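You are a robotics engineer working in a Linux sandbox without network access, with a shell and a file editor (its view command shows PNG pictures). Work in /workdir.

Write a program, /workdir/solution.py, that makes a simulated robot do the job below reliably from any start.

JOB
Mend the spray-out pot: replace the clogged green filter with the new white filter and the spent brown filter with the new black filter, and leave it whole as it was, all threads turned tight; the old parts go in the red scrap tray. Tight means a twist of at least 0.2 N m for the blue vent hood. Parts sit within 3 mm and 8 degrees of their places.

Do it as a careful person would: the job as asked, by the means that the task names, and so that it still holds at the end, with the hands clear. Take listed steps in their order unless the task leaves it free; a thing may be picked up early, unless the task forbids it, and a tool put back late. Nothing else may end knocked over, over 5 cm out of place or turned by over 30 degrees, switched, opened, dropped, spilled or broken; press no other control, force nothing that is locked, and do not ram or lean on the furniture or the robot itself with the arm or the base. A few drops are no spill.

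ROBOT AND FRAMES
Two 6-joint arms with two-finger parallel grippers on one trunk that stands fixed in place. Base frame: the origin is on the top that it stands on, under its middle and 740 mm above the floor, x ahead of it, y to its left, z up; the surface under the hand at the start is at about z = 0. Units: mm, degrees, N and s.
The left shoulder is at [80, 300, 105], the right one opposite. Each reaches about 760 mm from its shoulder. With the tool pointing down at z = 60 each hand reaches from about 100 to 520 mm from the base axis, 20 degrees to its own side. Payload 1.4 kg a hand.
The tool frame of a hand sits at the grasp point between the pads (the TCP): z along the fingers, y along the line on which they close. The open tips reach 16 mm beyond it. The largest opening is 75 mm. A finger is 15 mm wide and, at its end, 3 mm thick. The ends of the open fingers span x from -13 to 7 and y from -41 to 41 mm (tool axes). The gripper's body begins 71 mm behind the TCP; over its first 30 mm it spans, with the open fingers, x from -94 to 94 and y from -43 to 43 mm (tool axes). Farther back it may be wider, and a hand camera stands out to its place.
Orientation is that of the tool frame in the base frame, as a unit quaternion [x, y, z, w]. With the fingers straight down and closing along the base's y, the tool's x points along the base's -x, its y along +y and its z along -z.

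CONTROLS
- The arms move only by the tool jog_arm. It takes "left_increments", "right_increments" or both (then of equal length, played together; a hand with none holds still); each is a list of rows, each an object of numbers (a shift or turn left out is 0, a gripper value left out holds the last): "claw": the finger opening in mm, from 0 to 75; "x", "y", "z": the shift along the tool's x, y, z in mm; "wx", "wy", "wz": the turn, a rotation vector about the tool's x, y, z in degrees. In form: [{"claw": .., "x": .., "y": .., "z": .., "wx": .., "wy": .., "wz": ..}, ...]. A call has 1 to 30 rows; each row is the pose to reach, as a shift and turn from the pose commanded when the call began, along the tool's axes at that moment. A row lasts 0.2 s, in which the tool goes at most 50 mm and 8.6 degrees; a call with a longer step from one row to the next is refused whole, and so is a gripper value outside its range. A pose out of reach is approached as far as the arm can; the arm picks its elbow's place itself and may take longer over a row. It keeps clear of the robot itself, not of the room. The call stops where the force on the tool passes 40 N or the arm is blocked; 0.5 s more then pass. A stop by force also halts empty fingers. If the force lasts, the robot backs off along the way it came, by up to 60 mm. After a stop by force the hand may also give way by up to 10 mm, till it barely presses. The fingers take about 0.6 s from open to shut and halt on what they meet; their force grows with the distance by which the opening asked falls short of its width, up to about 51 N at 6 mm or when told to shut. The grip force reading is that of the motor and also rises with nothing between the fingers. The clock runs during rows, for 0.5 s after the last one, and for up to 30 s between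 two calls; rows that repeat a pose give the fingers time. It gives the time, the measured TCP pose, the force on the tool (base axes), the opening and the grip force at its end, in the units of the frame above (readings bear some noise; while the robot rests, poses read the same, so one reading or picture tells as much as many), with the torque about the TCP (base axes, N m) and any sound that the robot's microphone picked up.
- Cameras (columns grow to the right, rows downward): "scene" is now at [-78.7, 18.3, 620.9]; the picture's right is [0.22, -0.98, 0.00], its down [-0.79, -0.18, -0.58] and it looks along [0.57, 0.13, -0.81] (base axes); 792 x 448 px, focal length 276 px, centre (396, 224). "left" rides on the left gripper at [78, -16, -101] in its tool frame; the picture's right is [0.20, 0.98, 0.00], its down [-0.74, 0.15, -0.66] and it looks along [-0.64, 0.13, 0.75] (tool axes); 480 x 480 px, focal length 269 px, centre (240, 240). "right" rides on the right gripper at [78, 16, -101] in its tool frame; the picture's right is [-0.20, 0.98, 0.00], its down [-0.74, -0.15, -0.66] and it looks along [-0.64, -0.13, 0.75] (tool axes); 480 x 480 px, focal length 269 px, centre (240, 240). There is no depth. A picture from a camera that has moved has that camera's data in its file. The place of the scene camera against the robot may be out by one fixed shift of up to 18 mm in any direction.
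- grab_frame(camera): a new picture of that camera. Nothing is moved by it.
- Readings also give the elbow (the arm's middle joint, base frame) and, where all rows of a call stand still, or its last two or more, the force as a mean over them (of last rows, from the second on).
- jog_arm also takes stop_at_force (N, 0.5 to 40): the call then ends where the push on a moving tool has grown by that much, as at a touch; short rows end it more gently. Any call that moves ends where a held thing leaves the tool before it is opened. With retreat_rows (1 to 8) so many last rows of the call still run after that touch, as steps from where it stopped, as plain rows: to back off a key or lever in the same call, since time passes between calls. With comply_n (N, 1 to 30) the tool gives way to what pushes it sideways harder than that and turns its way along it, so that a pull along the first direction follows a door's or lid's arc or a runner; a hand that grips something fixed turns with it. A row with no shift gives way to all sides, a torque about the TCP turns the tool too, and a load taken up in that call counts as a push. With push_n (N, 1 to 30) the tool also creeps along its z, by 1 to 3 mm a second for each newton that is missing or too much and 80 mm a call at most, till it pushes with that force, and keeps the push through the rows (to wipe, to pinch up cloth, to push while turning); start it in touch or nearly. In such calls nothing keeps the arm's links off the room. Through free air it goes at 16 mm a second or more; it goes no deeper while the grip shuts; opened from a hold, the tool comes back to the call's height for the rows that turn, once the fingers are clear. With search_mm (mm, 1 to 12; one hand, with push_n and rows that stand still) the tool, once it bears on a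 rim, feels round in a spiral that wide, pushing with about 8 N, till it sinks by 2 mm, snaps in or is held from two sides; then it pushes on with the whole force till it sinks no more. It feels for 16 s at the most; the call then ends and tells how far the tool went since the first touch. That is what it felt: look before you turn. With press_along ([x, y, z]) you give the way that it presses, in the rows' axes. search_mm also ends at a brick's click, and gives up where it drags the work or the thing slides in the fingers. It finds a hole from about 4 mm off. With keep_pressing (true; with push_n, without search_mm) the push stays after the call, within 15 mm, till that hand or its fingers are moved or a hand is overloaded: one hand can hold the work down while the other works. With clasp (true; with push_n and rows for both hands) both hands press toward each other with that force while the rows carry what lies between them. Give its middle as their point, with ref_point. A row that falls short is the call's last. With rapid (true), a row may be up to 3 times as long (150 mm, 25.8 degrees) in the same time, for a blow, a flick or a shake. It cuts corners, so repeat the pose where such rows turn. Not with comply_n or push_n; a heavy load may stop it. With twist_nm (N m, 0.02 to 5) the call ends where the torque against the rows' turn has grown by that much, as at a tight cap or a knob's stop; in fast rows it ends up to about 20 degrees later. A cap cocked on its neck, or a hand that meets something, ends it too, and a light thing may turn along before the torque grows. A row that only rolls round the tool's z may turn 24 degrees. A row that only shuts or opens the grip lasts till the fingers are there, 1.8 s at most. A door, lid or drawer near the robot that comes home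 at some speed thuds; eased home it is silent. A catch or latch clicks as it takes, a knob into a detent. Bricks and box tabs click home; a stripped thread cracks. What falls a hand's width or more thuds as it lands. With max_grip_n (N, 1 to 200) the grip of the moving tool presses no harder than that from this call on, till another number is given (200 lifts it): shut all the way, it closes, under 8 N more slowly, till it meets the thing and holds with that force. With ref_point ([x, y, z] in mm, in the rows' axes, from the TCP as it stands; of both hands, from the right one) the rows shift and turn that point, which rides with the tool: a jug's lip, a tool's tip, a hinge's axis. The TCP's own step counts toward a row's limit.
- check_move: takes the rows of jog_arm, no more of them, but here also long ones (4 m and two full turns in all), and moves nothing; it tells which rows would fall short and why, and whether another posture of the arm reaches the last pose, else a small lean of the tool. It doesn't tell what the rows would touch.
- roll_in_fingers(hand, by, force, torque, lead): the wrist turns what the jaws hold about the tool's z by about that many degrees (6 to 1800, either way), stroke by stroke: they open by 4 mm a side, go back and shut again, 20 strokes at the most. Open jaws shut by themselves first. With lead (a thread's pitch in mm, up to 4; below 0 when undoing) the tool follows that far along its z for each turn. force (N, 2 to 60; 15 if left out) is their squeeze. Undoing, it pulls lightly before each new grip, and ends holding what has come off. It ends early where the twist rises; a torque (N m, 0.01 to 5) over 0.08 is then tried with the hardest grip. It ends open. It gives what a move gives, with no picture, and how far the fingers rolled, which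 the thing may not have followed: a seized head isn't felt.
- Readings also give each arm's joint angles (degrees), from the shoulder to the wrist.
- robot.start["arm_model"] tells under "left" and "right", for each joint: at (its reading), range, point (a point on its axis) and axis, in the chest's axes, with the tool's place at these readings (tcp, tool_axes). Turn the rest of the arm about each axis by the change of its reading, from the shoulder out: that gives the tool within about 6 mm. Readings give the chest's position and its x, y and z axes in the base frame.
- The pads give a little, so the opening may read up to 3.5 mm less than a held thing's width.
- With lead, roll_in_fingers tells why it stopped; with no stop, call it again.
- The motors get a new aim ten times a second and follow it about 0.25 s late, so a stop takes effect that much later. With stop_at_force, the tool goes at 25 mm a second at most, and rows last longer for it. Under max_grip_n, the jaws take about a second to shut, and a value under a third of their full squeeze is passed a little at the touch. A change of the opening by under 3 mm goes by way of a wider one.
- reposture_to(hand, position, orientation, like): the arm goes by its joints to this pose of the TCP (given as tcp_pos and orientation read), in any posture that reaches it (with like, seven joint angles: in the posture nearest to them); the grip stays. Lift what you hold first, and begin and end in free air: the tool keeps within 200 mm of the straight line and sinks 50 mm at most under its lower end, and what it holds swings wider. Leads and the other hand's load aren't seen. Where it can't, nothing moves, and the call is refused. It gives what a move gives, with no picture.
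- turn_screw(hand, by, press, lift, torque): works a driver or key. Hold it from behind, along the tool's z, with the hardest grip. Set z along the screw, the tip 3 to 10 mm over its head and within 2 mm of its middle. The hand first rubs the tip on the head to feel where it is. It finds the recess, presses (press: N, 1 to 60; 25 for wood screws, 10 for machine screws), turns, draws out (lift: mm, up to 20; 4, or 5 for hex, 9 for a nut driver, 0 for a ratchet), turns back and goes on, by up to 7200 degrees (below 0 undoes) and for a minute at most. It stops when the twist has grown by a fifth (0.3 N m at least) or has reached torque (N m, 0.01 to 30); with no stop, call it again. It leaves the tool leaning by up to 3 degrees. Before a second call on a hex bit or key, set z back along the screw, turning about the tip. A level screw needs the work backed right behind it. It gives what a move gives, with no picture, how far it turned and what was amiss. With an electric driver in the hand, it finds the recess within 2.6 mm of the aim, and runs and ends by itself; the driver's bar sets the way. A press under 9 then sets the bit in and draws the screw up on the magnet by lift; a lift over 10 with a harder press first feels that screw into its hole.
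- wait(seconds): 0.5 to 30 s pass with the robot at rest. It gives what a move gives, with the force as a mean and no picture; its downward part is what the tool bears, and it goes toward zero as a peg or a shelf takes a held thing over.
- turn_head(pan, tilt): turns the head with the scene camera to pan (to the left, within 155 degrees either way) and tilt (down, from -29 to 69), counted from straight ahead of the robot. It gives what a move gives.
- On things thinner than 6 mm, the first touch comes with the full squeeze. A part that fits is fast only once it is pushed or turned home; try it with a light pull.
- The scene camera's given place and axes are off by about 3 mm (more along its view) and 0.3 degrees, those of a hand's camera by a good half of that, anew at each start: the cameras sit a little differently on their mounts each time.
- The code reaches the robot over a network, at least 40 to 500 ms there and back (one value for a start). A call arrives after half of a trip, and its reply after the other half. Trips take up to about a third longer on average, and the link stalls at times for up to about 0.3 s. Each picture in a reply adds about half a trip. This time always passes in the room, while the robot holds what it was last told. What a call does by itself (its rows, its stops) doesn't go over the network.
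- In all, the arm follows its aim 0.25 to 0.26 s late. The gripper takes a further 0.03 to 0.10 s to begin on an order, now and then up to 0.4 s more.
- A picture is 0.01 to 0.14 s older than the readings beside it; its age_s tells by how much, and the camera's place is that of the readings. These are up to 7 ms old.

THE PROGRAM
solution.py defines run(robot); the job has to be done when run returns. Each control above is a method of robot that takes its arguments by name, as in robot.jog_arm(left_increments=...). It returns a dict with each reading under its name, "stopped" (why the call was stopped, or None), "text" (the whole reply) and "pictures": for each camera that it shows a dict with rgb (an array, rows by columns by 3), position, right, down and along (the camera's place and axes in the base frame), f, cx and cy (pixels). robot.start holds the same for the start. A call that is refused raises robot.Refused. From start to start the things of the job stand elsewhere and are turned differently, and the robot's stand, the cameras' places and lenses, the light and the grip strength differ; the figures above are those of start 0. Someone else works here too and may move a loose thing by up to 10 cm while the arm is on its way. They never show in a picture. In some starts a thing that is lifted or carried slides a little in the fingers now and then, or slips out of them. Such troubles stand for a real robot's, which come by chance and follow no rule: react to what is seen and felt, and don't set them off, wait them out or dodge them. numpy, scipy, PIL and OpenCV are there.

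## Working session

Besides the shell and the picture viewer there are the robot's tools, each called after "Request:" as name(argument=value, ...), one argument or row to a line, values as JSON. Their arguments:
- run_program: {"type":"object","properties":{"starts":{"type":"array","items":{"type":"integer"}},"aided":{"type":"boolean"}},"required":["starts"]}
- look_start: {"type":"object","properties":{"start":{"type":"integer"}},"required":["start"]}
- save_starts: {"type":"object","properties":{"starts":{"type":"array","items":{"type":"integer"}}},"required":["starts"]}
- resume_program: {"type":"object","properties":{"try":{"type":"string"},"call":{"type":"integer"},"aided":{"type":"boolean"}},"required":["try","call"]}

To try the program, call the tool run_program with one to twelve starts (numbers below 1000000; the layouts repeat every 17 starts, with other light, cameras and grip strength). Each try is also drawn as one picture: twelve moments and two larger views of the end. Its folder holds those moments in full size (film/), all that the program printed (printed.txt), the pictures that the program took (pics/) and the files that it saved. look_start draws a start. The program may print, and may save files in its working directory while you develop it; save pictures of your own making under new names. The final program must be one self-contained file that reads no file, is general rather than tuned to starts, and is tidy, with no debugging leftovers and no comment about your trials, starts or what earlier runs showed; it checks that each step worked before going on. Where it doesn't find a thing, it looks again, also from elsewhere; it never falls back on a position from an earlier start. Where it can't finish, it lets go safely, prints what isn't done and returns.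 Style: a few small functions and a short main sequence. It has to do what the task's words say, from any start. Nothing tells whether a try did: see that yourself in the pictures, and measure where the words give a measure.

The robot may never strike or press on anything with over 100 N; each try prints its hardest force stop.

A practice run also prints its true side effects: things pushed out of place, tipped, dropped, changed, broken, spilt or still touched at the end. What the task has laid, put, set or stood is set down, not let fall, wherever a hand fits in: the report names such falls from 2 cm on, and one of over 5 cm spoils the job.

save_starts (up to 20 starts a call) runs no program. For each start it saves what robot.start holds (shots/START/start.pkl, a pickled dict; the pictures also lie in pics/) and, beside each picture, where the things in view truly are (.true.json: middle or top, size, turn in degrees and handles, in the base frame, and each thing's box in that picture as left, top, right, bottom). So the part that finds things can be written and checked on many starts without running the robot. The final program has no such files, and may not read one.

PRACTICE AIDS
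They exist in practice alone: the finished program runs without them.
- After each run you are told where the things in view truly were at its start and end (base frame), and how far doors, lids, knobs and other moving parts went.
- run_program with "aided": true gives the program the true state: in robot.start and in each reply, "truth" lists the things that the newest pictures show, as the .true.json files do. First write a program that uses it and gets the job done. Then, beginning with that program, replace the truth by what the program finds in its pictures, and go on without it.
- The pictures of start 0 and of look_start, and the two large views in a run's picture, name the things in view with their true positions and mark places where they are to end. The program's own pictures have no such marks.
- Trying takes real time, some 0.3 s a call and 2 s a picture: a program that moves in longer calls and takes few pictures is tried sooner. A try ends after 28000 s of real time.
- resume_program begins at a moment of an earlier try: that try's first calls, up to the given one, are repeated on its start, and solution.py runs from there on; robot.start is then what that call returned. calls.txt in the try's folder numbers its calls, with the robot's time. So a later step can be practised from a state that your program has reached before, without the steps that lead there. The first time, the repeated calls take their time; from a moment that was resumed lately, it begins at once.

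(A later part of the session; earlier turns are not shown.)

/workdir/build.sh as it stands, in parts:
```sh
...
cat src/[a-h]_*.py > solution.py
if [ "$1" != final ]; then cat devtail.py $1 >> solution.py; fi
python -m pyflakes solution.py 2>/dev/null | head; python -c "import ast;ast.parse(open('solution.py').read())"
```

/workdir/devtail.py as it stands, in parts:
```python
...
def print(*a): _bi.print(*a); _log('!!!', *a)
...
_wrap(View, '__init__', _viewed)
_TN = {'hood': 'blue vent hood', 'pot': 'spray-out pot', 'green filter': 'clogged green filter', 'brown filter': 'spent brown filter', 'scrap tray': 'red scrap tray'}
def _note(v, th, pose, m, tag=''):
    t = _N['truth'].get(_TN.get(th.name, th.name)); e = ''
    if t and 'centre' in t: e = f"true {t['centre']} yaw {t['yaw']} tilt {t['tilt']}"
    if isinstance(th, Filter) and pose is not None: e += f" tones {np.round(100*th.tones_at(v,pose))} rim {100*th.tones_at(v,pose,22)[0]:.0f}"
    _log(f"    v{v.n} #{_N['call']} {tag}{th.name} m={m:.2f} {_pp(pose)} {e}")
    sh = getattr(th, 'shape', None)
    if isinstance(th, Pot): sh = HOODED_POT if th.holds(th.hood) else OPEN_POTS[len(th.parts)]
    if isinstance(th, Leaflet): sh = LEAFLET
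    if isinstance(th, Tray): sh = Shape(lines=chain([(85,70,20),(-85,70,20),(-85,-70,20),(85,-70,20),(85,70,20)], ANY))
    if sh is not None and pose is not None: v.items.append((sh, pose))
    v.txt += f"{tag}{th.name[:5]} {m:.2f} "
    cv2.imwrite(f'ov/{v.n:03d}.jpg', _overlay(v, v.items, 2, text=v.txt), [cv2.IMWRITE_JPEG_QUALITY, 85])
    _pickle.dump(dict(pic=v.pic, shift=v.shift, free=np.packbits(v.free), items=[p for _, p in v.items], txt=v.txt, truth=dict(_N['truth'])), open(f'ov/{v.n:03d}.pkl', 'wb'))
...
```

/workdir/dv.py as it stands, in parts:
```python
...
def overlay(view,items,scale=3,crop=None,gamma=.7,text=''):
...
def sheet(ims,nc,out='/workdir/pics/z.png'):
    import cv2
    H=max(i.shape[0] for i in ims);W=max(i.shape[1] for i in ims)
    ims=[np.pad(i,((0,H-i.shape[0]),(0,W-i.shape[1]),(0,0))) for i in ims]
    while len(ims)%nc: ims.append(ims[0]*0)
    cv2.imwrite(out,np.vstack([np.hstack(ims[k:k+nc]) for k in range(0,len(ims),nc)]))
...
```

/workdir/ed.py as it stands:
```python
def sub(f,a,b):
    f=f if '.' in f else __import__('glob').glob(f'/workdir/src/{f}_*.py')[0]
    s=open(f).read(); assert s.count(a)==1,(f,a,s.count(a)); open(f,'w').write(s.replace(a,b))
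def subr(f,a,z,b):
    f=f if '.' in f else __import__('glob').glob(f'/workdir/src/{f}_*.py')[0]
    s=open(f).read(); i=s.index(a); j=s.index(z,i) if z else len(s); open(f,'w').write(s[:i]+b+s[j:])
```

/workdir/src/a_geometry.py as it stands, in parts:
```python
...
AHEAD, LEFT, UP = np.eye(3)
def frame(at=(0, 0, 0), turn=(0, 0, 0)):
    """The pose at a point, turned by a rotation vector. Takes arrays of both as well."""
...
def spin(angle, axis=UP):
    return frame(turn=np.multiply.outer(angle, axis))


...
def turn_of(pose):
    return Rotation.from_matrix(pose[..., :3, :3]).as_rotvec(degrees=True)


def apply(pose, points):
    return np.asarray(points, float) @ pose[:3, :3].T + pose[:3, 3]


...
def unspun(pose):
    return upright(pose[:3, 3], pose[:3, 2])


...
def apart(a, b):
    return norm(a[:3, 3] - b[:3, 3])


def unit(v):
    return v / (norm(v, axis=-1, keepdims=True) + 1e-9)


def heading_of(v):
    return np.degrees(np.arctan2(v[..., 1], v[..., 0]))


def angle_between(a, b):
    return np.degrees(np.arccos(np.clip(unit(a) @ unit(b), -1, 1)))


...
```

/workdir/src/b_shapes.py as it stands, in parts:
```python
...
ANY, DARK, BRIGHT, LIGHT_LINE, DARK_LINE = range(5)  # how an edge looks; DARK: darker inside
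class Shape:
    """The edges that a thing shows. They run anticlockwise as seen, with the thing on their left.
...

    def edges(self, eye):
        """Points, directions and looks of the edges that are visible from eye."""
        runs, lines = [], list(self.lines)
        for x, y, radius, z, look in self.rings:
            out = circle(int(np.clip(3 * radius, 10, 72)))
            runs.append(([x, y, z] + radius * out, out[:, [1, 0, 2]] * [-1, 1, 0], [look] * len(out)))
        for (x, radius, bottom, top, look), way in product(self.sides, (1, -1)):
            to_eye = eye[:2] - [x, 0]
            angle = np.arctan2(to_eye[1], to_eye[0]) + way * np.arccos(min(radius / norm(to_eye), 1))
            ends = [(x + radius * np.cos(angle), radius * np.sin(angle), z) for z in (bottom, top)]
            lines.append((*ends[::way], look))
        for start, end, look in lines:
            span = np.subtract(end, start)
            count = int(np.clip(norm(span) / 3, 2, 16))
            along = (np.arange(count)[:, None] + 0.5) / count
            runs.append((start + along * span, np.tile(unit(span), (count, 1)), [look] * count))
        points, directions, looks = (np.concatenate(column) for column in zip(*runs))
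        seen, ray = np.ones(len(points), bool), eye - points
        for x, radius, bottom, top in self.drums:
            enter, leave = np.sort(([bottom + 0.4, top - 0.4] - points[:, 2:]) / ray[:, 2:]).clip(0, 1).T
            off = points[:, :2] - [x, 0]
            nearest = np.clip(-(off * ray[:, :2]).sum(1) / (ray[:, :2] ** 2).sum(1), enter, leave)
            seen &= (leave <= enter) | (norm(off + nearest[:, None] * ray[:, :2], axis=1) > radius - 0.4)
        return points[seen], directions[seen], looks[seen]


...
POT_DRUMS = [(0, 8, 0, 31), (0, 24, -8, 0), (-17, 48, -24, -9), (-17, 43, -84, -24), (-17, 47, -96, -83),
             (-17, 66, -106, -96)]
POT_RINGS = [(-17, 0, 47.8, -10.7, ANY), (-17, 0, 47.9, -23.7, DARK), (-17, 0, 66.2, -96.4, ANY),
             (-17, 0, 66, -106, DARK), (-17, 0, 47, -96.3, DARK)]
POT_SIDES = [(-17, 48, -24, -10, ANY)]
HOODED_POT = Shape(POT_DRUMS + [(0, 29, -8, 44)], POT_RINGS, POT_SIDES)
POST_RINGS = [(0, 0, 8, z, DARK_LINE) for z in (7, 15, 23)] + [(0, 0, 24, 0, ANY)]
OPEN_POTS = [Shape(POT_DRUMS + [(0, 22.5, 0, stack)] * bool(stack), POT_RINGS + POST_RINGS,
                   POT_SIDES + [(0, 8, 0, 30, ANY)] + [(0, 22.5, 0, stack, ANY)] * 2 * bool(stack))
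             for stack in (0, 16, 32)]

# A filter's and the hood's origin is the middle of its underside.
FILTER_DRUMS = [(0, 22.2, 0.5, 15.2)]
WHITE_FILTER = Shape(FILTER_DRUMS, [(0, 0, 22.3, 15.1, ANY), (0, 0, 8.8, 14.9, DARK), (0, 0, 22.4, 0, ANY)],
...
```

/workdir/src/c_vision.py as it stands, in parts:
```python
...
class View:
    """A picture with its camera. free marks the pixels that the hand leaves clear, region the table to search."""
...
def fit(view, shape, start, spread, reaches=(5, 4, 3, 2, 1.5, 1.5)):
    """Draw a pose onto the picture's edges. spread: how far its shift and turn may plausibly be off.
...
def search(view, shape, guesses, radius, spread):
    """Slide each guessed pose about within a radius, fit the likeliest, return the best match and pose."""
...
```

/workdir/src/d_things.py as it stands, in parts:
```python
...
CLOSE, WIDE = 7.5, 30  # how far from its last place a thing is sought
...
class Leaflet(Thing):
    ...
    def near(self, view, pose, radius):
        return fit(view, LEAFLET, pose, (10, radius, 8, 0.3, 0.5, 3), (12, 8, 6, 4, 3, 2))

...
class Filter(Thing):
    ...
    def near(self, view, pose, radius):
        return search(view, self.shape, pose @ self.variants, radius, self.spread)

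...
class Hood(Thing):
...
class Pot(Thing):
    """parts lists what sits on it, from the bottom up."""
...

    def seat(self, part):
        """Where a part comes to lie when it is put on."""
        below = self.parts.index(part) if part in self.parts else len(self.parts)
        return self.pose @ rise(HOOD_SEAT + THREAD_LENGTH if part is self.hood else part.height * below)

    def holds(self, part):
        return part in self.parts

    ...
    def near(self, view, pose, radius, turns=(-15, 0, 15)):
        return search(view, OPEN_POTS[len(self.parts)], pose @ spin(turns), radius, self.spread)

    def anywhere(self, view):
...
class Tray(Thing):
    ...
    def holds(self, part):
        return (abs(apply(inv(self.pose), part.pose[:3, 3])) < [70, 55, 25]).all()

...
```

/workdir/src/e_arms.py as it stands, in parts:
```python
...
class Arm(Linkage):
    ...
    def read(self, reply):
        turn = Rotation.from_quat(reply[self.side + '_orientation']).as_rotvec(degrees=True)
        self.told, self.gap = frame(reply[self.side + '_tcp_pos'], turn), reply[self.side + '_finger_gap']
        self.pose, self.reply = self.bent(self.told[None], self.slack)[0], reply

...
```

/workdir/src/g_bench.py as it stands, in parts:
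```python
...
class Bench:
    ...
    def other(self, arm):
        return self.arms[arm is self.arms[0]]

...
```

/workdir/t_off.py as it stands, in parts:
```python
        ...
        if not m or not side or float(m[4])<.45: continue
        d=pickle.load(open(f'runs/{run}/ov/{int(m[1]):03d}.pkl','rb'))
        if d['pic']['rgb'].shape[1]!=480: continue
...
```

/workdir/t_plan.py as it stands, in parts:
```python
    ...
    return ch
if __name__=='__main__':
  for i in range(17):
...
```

View /workdir/pics/z.png

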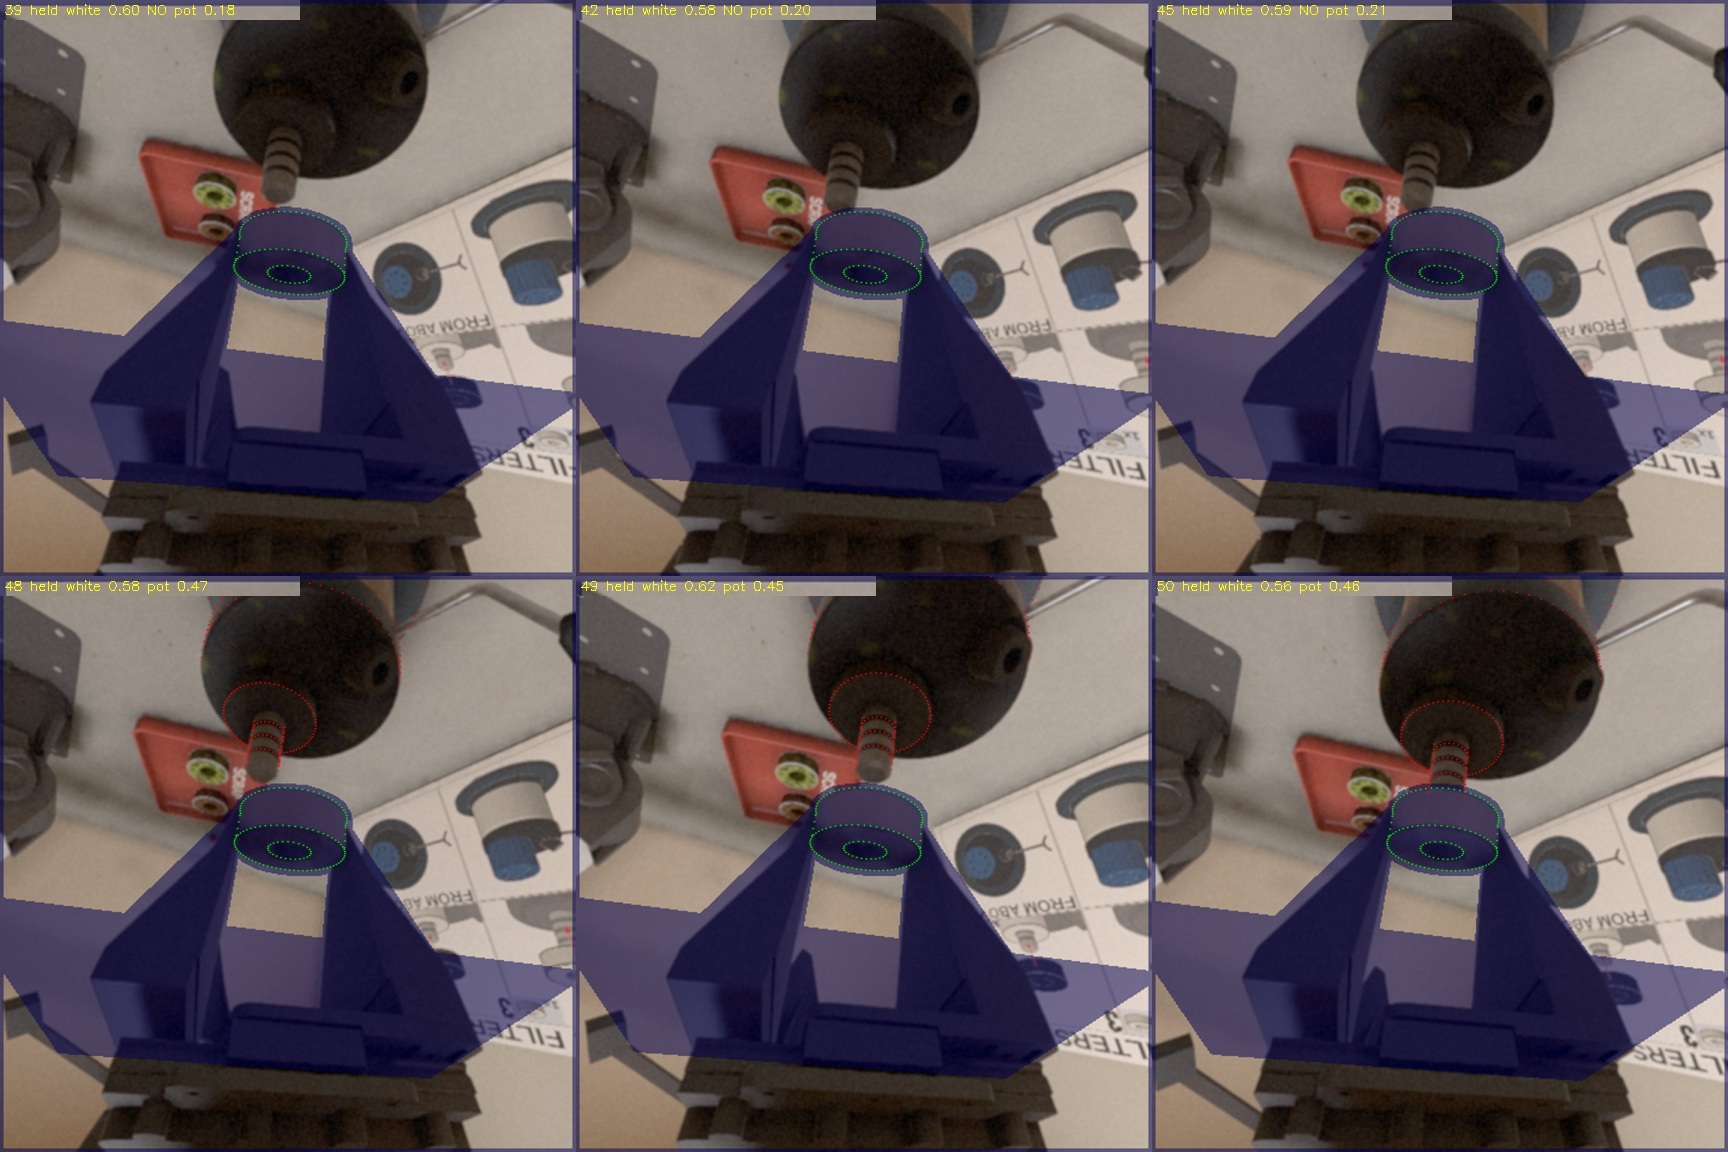

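```bash
cd /workdir; nproc; cat dv.py | head -30; cat > t_potsearch.py <<'EOF'
import sys,glob,pickle,re,time
import numpy as np
from multiprocessing import Pool
src=''.join(open(f).read() for f in sorted(glob.glob('/workdir/src/[a-h]_*.py')))
exec(src)
def load(f):
    d=pickle.load(open(f,'rb')); v=View(d['pic'],d['shift']); v.free=np.unpackbits(d['free'])[:v.free.size].reshape(v.free.shape); return v,d
def cases():
    out=[]
    for lg in sorted(glob.glob('runs/019*/log.txt')+glob.glob('runs/017*/log.txt')):
        L=open(lg).read().split('\n')
        for i,l in enumerate(L):
            if l.startswith('    slack'):
                m=re.match(r'    v(\d+) .* pot m=(\S+)',L[i-1])
                if m and not re.search(r'#\d+ hood m',L[i-2]): out.append(lg.replace('log.txt',f'ov/{int(m[1]):03d}.pkl'))
    return out
def one(f):
    cv2.setNumThreads(1)
    v,d=load(f); true=d['items'][-1]
    n=int(np.argmax([fit(v,s,true,Pot.spread,(1.5,))[0] for s in OPEN_POTS]))
    rng=np.random.default_rng(abs(hash(f))%1000 if 0 else len(f)+int(f[-7:-4])); res=[]; t=time.process_time()
    for dz in (-12,-6,0,6,12):
        pot=Pot([None]*n,Hood()); pot.parts.pop()
        g=frame(true[:3,3]+[*rng.uniform(-15,15,2),dz],rng.normal(0,[2,2,0]))@spin(heading_of(true[:,0])+rng.normal(0,5))
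        m,p=pot.near(v,g,WIDE)
        res.append(1 if m>=pot.sure and apart(p,true)<5 else (-1 if m>=pot.sure else 0))
    return res,(time.process_time()-t)/5
if __name__=='__main__':
    C=cases()[::int(sys.argv[1])]
    with Pool() as P: R=P.map(one,C)
    A=np.array([r[0] for r in R]); print(len(C),'ok',(A==1).mean(0).round(2),'wrong',(A==-1).mean(0).round(2),'cpu',np.mean([r[1] for r in R]).round(2))
    print([c[5:].replace('/ov','').replace('.pkl','') for c,a in zip(C,A) if (a==1).sum()<3])
EOF
export OMP_NUM_THREADS=1 OPENBLAS_NUM_THREADS=1; time python t_potsearch.py 2
```

```text
2
"""dev helpers on top of src"""
import sys,pickle,json,time,glob
import numpy as np
def load(parts='a-z',g=None):
    g={} if g is None else g
    for f in sorted(glob.glob(f'/workdir/src/[{parts}]_*.py')): exec(compile(open(f).read(),f,'exec'),g)
    return g
np.set_printoptions(precision=1,suppress=True,linewidth=200)
def start(i):
    s=pickle.load(open(f'/workdir/shots/{i}/start.pkl','rb'))
    T={t['name']:t for t in json.load(open(f'/workdir/shots/{i}/pics/000_scene.true.json'))['things']}
    return s,T
def overlay(view,items,scale=3,crop=None,gamma=.7,text=''):
    import cv2
    im=(255*(view.rgb/255)**gamma)[:,:,::-1].astype(np.uint8)
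    im=np.where(view.free[...,None]>0,im,im//2+np.array([40,0,0],np.uint8))
    im=cv2.resize(im,None,fx=scale,fy=scale,interpolation=cv2.INTER_CUBIC)
    for k,(shape,pose) in enumerate(items):
        for p in view.trace(shape,pose)[1]:
            if abs(p).max()<5000: cv2.circle(im,tuple(((p+.5)*scale*16-8).astype(int)),12,[(0,255,0),(0,0,255),(255,255,0),(255,0,255)][k%4],-1,cv2.LINE_AA,4)
    if crop is not None:
        x0,y0,x1,y1=(np.array(crop)*scale).astype(int); P=1000; im=np.pad(im,((P,P),(P,P),(0,0)))[y0+P:y1+P,x0+P:x1+P].copy()
    cv2.putText(im,text,(4,14),0,.45,(0,255,255),1)
    return im
def sheet(ims,nc,out='/workdir/pics/z.png'):
    import cv2
    H=max(i.shape[0] for i in ims);W=max(i.shape[1] for i in ims)
    ims=[np.pad(i,((0,H-i.shape[0]),(0,W-i.shape[1]),(0,0))) for i in ims]
    while len(ims)%nc: ims.append(ims[0]*0)
    cv2.imwrite(out,np.vstack([np.hstack(ims[k:k+nc]) for k in range(0,len(ims),nc)]))
50 ok [0.5  0.9  1.   0.8  0.56] wrong [0.36 0.08 0.   0.1  0.28] cpu 0.36
['017_start13/026', '017_start5/033', '017_start7/041', '019_start15/055', '019_start8/046', '019_start9/056']
real	0m51.505s
user	1m23.193s
sys	0m9.504s
```

```bash
cd /workdir; cat > /tmp/e2.py <<'EOF'
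import sys; sys.path.insert(0,'/workdir')
from ed import *
sub('d', '''        return search(view, OPEN_POTS[len(self.parts)], pose @ spin(turns), radius, self.spread)
''', '''        heights = (0,) if radius <= CLOSE else (-10, -5, 0, 5, 10)
        guesses = [pose @ frame(height * UP, turn * UP) for height, turn in product(heights, turns)]
        return search(view, OPEN_POTS[len(self.parts)], guesses, radius, self.spread)
''')
EOF
python /tmp/e2.py; export OMP_NUM_THREADS=1 OPENBLAS_NUM_THREADS=1; time python t_potsearch.py 2
```

```text
50 ok [0.8  0.9  0.88 0.92 0.92] wrong [0.2  0.08 0.12 0.08 0.08] cpu 1.18
['017_start13/026', '019_start1/057', '019_start12/045', '019_start14/054']
real	2m45.754s
user	4m19.466s
sys	0m37.500s
```

```bash
cd /workdir; cat > t_tmp.py <<'EOF'
exec(open('t_potsearch.py').read().split("def one")[0])
np.set_printoptions(precision=1,suppress=True)
for c in ['017_start13/026', '019_start1/057', '019_start12/045', '019_start14/054']:
    f='runs/'+c.replace('/','/ov/')+'.pkl'
    v,d=load(f); true=d['items'][-1]
    ms=[fit(v,s,true,Pot.spread,(1.5,))[0] for s in OPEN_POTS]; n=int(np.argmax(ms)); print(c,d['txt'],np.round(ms,2).tolist(),true[:3,3],turn_of(unspun(true)),round(heading_of(true[:,0])))
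    rng=np.random.default_rng(1)
    for dz in (-12,-6,0,6,12):
        pot=Pot([None]*n,Hood()); pot.parts.pop()
        g=frame(true[:3,3]+[*rng.uniform(-15,15,2),dz],rng.normal(0,[2,2,0]))@spin(heading_of(true[:,0])+rng.normal(0,5))
        m,p=pot.near(v,g,WIDE); m2,p2=pot.near(v,p,CLOSE)
        print('   ',dz,round(m,2),p[:3,3]-true[:3,3],turn_of(unspun(p))[:2],round(heading_of(p[:,0])),'|',round(m2,2),p2[:3,3]-true[:3,3])
EOF
export OMP_NUM_THREADS=1 OPENBLAS_NUM_THREADS=1; python t_tmp.py
```

```text
017_start13/026 26 pot 0.54  [0.34, 0.48, 0.54] [241.3 -54.8 106. ] [ 0.3 -0.2  0. ] -27
    -12 0.55 [-0.3 -0.5  0. ] [ 1.2 -0.8] -29 | 0.53 [-2.4 -3.7  0.1]
    -6 0.55 [-0.2 -0.5 -0.7] [0.1 0.1] -29 | 0.54 [-2.4 -3.6  0.2]
    0 0.52 [-1.7 -3.   4.1] [-0.6  0.4] -40 | 0.52 [-1.7 -3.   4.1]
    6 0.55 [-0.4 -0.6  0. ] [ 0.4 -0.2] -29 | 0.54 [-2.4 -3.6  0.3]
    12 0.55 [-0.4 -0.7  0.3] [ 0.5 -0.3] -29 | 0.55 [-2.4 -3.6  0.3]
019_start1/057 57 held hood 0.69 pot 0.54  [0.3, 0.5, 0.55] [344.1   6.3 108.5] [1.7 0.9 0. ] -53
    -12 0.55 [  5.3  -3.1 -10.2] [ 0.6 -2.3] -39 | 0.55 [  5.2  -3.1 -10.4]
    -6 0.59 [  5.1  -3.  -11. ] [1.9 0.8] -42 | 0.59 [  5.   -2.8 -10.5]
    0 0.55 [ 0.  -0.1 -0.3] [1.9 1.1] -53 | 0.54 [ 3.6 -2.1 -7.5]
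    6 0.55 [-0.3  0.1  0.8] [1.1 0.6] -54 | 0.54 [-0.  -0.  -0.1]
    12 0.55 [-0.2  0.   0.4] [1.3 0.8] -54 | 0.54 [-0.  0. -0.]
019_start12/045 45 held black 0.53 pot 0.50  [0.36, 0.51, 0.53] [ 222.5 -102.2  105.4] [ 0.8 -0.4  0. ] -49
    -12 0.5 [-0.8 -1.7 -6.5] [ 1.7 -1.9] -52 | 0.54 [0.1 0.  0.7]
    -6 0.52 [ 0.  -0.   0.1] [ 0.9 -0.3] -49 | 0.54 [-0.1 -0.2  0.7]
    0 0.53 [-0.2 -0.2  0.4] [0.2 0.2] -50 | 0.53 [-0.1 -0.1  0.4]
    6 0.53 [-0.2 -0.2  0.6] [ 0.6 -0.2] -50 | 0.53 [-0.  -0.1  0.6]
    12 0.53 [-0.1 -0.1  0.6] [ 1.1 -0.6] -49 | 0.54 [-0.  -0.1  0.5]
019_start14/054 54 held hood 0.72 pot 0.58  [0.31, 0.51, 0.59] [329.5  20.3 109.3] [-3.1 -2.5  0. ] -52
    -12 0.54 [  5.   -3.7 -11.4] [-0.3 -3.3] -39 | 0.62 [-0.1  0.2 -8.3]
    -6 0.6 [  5.1  -4.3 -13.8] [-0.1  2.1] -66 | 0.58 [  4.8  -4.1 -13.1]
    0 0.59 [  4.6  -3.9 -12.3] [-0.7  1.2] -66 | 0.59 [  4.7  -4.  -12.8]
    6 0.56 [ 0.5 -1.2 -4.2] [0.4 1.5] -54 | 0.59 [  4.2  -3.7 -11.3]
    12 0.54 [ 0.2 -0.8 -2.1] [-1.6 -0.3] -54 | 0.58 [ 0.4 -0.1 -1.1]
```

```bash
cd /workdir; cat > t_tmp.py <<'EOF'
exec(open('t_potsearch.py').read().split("def one")[0])
from dv import overlay, sheet
ims=[]
for c in ['019_start1/057', '019_start14/054','019_start12/045','017_start13/026','019_start8/046','019_start9/056']:
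    f='runs/'+c.replace('/','/ov/')+'.pkl'
    v,d=load(f); true=d['items'][-1]
    ms=[fit(v,s,true,Pot.spread,(1.5,))[0] for s in OPEN_POTS]; n=int(np.argmax(ms))
    ims.append(overlay(v,[(OPEN_POTS[n],true)],2,(100,0,400,300),gamma=0.5,text=c+' '+d['txt']))
sheet(ims,3)
EOF
python t_tmp.py
```

```text
(no output)
```

View /workdir/pics/z.png

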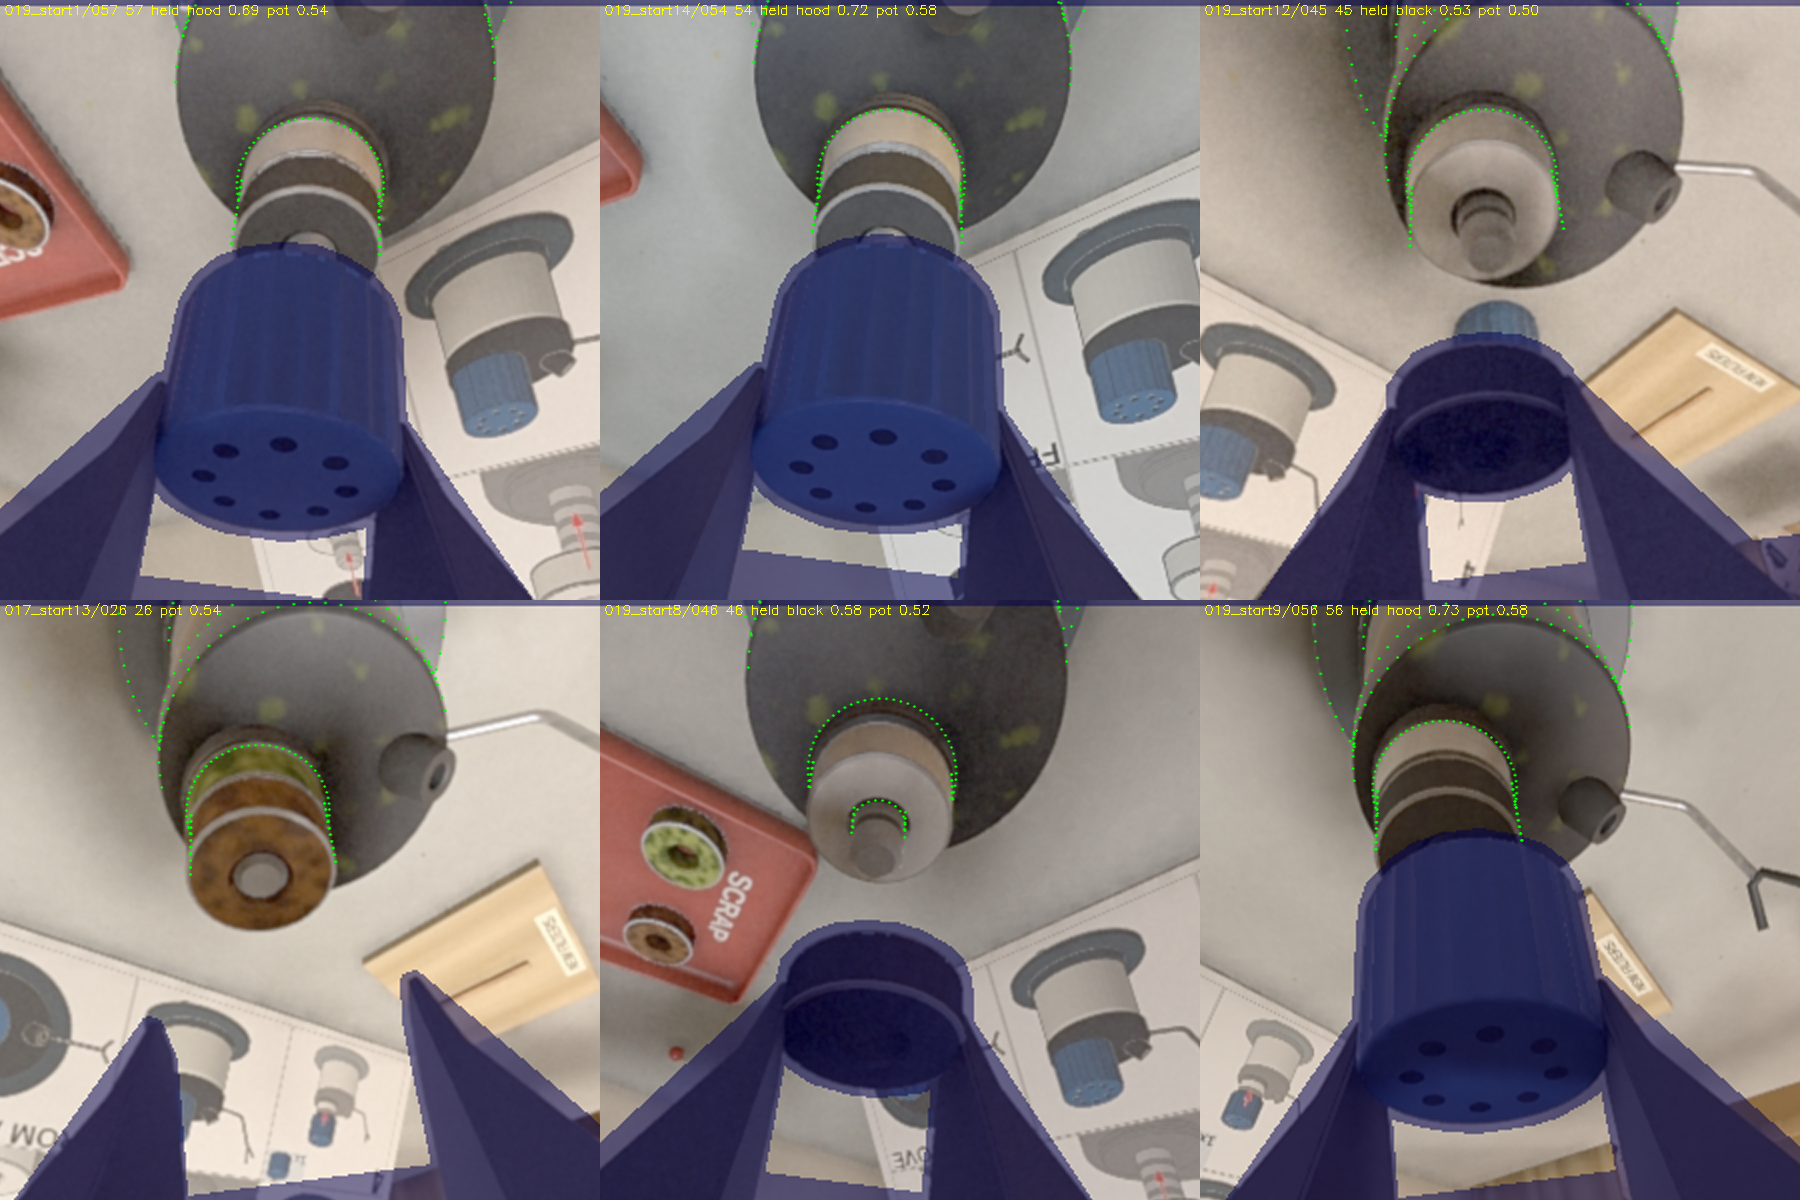

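```bash
cd /workdir; rm -rf src_prev; cp -r src src_prev; cat > /tmp/e3.py <<'EOF'
import sys; sys.path.insert(0,'/workdir')
from ed import *
sub('b', '''    def edges(self, eye):''', '''    def topped(self, other, z):
        """This shape with another one set on it at a height."""
        return Shape([*self.drums, *(np.array(other.drums) + [0, 0, z, z])],
                     [*self.rings, *((x, y, radius, level + z, look) for x, y, radius, level, look in other.rings)],
                     [*self.sides, *((x, radius, low + z, high + z, look) for x, radius, low, high, look in other.sides)])

    def edges(self, eye):''')
subr('b', "POST_RINGS =", "\n# A filter's and", '''OPEN_POT = Shape(POT_DRUMS, POT_RINGS + [(0, 0, 8, z, DARK_LINE) for z in (7, 15, 23)], POT_SIDES + [(0, 8, 0, 30, ANY)])
BARE_POT = Shape(POT_DRUMS, OPEN_POT.rings + [(0, 0, 24, 0, ANY)], OPEN_POT.sides)
''')
sub('d', '''        return search(view, OPEN_POTS[len(self.parts)], guesses, radius, self.spread)
''', '''        return search(view, self.shape, guesses, radius, self.spread)
''')
sub('d', '''    def seat(self, part):
        """Where a part comes''', '''    @property
    def shape(self):
        shape = OPEN_POT if self.parts else BARE_POT
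        for level, part in enumerate(self.parts):
            shape = shape.topped(part.shape, level * part.height)
        return shape

    def seat(self, part):
        """Where a part comes''')
sub('devtail.py', "HOODED_POT if th.holds(th.hood) else OPEN_POTS[len(th.parts)]", "HOODED_POT if th.holds(th.hood) else th.shape")
sub('devtail.py', "    sh = getattr(th, 'shape', None)\n", "    sh = None if isinstance(th, Pot) else getattr(th, 'shape', None)\n")
EOF
python /tmp/e3.py; cat > t_potfit.py <<'EOF'
import sys,glob,pickle,re,time
import numpy as np
from multiprocessing import Pool
exec(''.join(open(f).read() for f in sorted(glob.glob(f'/workdir/{sys.argv[1]}/[a-h]_*.py'))))
np.set_printoptions(precision=1,suppress=True)
WIDEMODE=sys.argv[2]=='wide'
def load(f):
    d=pickle.load(open(f,'rb')); v=View(d['pic'],d['shift']); v.free=np.unpackbits(d['free'])[:v.free.size].reshape(v.free.shape); return v,d
def cases():
    out=[]
    for lg in sorted(glob.glob('runs/019*/log.txt')+glob.glob('runs/017*/log.txt')):
        L=open(lg).read().split('\n'); seen=set()
        for i,l in enumerate(L[:-1]):
            m=re.match(r'    v(\d+) #\d+ pot m=(\S+)',l); h=re.match(r'    v(\d+) #\d+ held (\w+)',L[i-2])
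            if m and h and h[1]==m[1] and h[2] in('white','black','hood') and i>200 and L[i+1].startswith('    slack')==WIDEMODE:
                if sum(c[1]==h[2] and c[0].startswith(lg[:-7]) for c in out)<(1 if WIDEMODE else 2): out.append((lg.replace('log.txt',f'ov/{int(m[1]):03d}.pkl'),h[2]))
    return out
def one(c):
    f,name=c; cv2.setNumThreads(1)
    v,d=load(f); held,rec=d['items'][0],d['items'][-1]; T=d['truth']
    P=T['spray-out pot']; post=np.array(P['centre'])+37.2*np.array([np.cos(np.radians(P['yaw'])),np.sin(np.radians(P['yaw'])),0]); post[2]=106
    H=np.array(T[{'hood':'blue vent hood'}.get(name,name+' filter')]['centre'])
    hc=apply(held,[0,0,23 if name=='hood' else 8])
    true=frame(hc-(H-post),P['yaw']*UP)
    rng=np.random.default_rng(len(f)+int(f[-7:-4])); res=[]
    for dz in ((-10,0,10) if WIDEMODE else (-3,0,3)):
        pot=Pot([Filter(k) for k in ('white','black')][:('white','black','hood').index(name)],Hood()); pot.parts.pop()
        g=frame(true[:3,3]+[*rng.uniform(-1,1,2)*(15 if WIDEMODE else 3),dz],rng.normal(0,[1.5,1.5,0]))@spin(P['yaw']+rng.normal(0,4))
        m,p=pot.near(v,g,WIDE if WIDEMODE else CLOSE)
        e=p[:3,3]-true[:3,3]; away=unit((true[:3,3]-v.pose[:3,3])*[1,1,0])
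        res.append([m,e@away,np.cross(away,e)[2],e[2],angle_between(p[:3,2],UP),(heading_of(p[:,0])-P['yaw']+180)%360-180])
    return res
if __name__=='__main__':
    C=cases()
    with Pool() as P: R=np.array(P.map(one,C))
    for name in ('white','black','hood'):
        A=R[[c[1]==name for c in C]].reshape(-1,6)
        print(name,len(A),'m p5/50',np.percentile(A[:,0],[5,50]).round(2).tolist(),'mean',A[:,1:4].mean(0),'std',A[:,1:4].std(0),'tilt',A[:,4].mean().round(1),'head',A[:,5].std().round(1),'bad',(norm(A[:,1:4]-np.median(A[:,1:4],0),axis=1)>5).mean().round(2))
EOF
export OMP_NUM_THREADS=1 OPENBLAS_NUM_THREADS=1; time python t_potfit.py src_prev close; time python t_potfit.py src close
```

```text
white 63 m p5/50 [0.45, 0.54] mean [ 0.8 -0.4 -0.4] std [1.3 0.6 1.3] tilt 0.7 head 2.5 bad 0.0
black 108 m p5/50 [0.42, 0.51] mean [ 0.7 -0.1  0.4] std [2.3 0.7 1.8] tilt 1.0 head 5.6 bad 0.11
hood 108 m p5/50 [0.45, 0.52] mean [ 1.5 -0.2  0.2] std [2.1 0.8 1.6] tilt 0.9 head 5.2 bad 0.07
white 63 m p5/50 [0.45, 0.54] mean [ 0.8 -0.4 -0.4] std [1.3 0.6 1.3] tilt 0.7 head 2.5 bad 0.0
black 108 m p5/50 [0.42, 0.55] mean [-0.5 -0.2  0.8] std [1.9 0.9 1. ] tilt 1.5 head 5.2 bad 0.07
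hood 108 m p5/50 [0.45, 0.52] mean [ 0.5 -0.1 -0.1] std [2.  0.6 1.6] tilt 1.1 head 5.6 bad 0.06
real	0m29.794s
user	0m55.478s
sys	0m0.874s

real	0m38.585s
user	1m12.934s
sys	0m0.827s
```

```bash
cd /workdir; cat >> t_potfit.py <<'EOF'
    print('within-case std',R[:,:,1:4].std(1).mean(0).round(2))
    if len(sys.argv)>3:
        worst=np.argsort(-abs(R[:,:,1:4]).max((1,2)))[:int(sys.argv[3])]
        for k in worst: print(C[k][0][5:].replace('/ov','')[:-4],C[k][1],' | '.join(' '.join(f'{x:.2f}' if j==0 else f'{x:.0f}' for j,x in enumerate(r)) for r in R[k]))
EOF
export OMP_NUM_THREADS=1 OPENBLAS_NUM_THREADS=1; python t_potfit.py src close 14 | tail -15
```

```text
within-case std [0.4 0.1 0.5]
019_start8/055 hood 0.56 -0 -0 -1 0 4 | 0.57 9 -1 -0 0 35 | 0.47 -2 -1 3 1 1
019_start12/054 hood 0.47 -0 -0 -0 1 -2 | 0.44 -1 -0 -0 1 -2 | 0.49 8 1 2 2 24
019_start4/049 black 0.57 -6 -2 -1 5 2 | 0.50 -6 -1 0 3 4 | 0.52 -6 -1 1 2 5
017_start13/067 hood 0.43 -1 -0 2 1 6 | 0.47 -2 -0 4 2 -2 | 0.46 -3 -0 5 2 -9
019_start4/050 black 0.54 -5 -2 -0 5 3 | 0.45 -5 -1 1 2 8 | 0.54 -5 -2 0 4 3
017_start4/056 hood 0.51 5 1 -2 2 -1 | 0.49 4 1 -1 1 -5 | 0.50 4 1 -1 2 -4
019_start14/056 hood 0.55 -2 -1 -2 4 1 | 0.49 -2 -0 0 1 3 | 0.53 -5 -1 3 3 10
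017_start4/047 black 0.57 -5 -3 -0 4 5 | 0.57 -5 -3 -0 4 5 | 0.58 -5 -3 -0 4 5
017_start4/057 hood 0.45 4 -0 -1 3 1 | 0.46 4 -0 -1 4 0 | 0.45 3 0 -1 3 -1
019_start15/064 hood 0.60 -0 -0 3 2 -3 | 0.59 -1 -0 4 2 -4 | 0.59 -1 -0 4 2 -5
019_start9/058 hood 0.51 -0 -0 -0 1 1 | 0.47 -2 -1 2 2 -7 | 0.48 -3 -1 4 1 -1
017_start4/048 black 0.53 -3 -2 0 4 6 | 0.52 -3 -2 0 3 8 | 0.54 -4 -2 1 3 7
019_start4/041 white 0.52 4 0 -2 0 -3 | 0.52 3 0 -2 0 -3 | 0.52 3 0 -2 0 -3
019_start14/049 black 0.51 -1 -1 -0 2 0 | 0.51 -3 -0 2 2 9 | 0.51 -3 -0 2 3 12
```

```bash
cd /workdir; cat > t_tmp.py <<'EOF'
import sys; sys.argv=['','src','close']
exec(open('t_potfit.py').read().split("def one")[0])
from dv import overlay, sheet
ims=[]
for c,n in [('019_start4/049',1), ('017_start4/047',1),('017_start4/056',2),('019_start4/041',0),('017_start13/067',2),('019_start15/064',2)]:
    f='runs/'+c.replace('/','/ov/')+'.pkl'
    v,d=load(f); rec=d['items'][-1]
    pot=Pot([Filter(k) for k in ('white','black')][:n],Hood()); pot.parts.pop()
    m,p=pot.near(v,rec,CLOSE); part=[Filter('white'),Filter('black'),Hood()][n]
    print(c,m,p[:3,3],turn_of(unspun(p)),rec[:3,3],d['items'][0][:3,3],turn_of(unspun(d['items'][0])))
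    ims.append(overlay(v,[(pot.shape,p),(part.shape,d['items'][0])],2,(100,0,400,300),gamma=0.5,text=c+' '+d['txt']))
sheet(ims,3)
EOF
python t_tmp.py
```

```text
019_start4/049 0.4449653648002741 [326.9 -21.4  99.7] [-0.4  2.2  0. ] [326.4 -21.   94.4] [326.5 -18.9 156.7] [ 0.1 -0.3  0. ]
017_start4/047 0.5743263341376937 [325.3 -32.6 100.9] [-0.2  4.5  0. ] [325.9 -32.3 104.3] [324.2 -31.6 155.9] [ 0.6 -0.2  0. ]
017_start4/056 0.5053025263094877 [356.3 -48.  105.7] [ 0.1 -2.   0. ] [358.2 -48.  106.2] [356.7 -49.2 158.6] [-1.2  0.7  0. ]
019_start4/041 0.5254645947105885 [348.6 -47.3 104.9] [0.3 0.2 0. ] [348.6 -47.3 104.9] [348.6 -49.1 160.1] [-0.1  0.2  0. ]
017_start13/067 0.45934776933470906 [238.9 -58.8 111.1] [ 1.5 -1.5  0. ] [241.  -55.3 106.7] [240.6 -55.7 149.4] [-0.1  0.4  0. ]
019_start15/064 0.5936747229378035 [191.5 -73.4 111.6] [-1.7 -1.1  0. ] [191.6 -74.1 105.3] [191.6 -73.5 142.1] [-2.6 -0.5  0. ]
```

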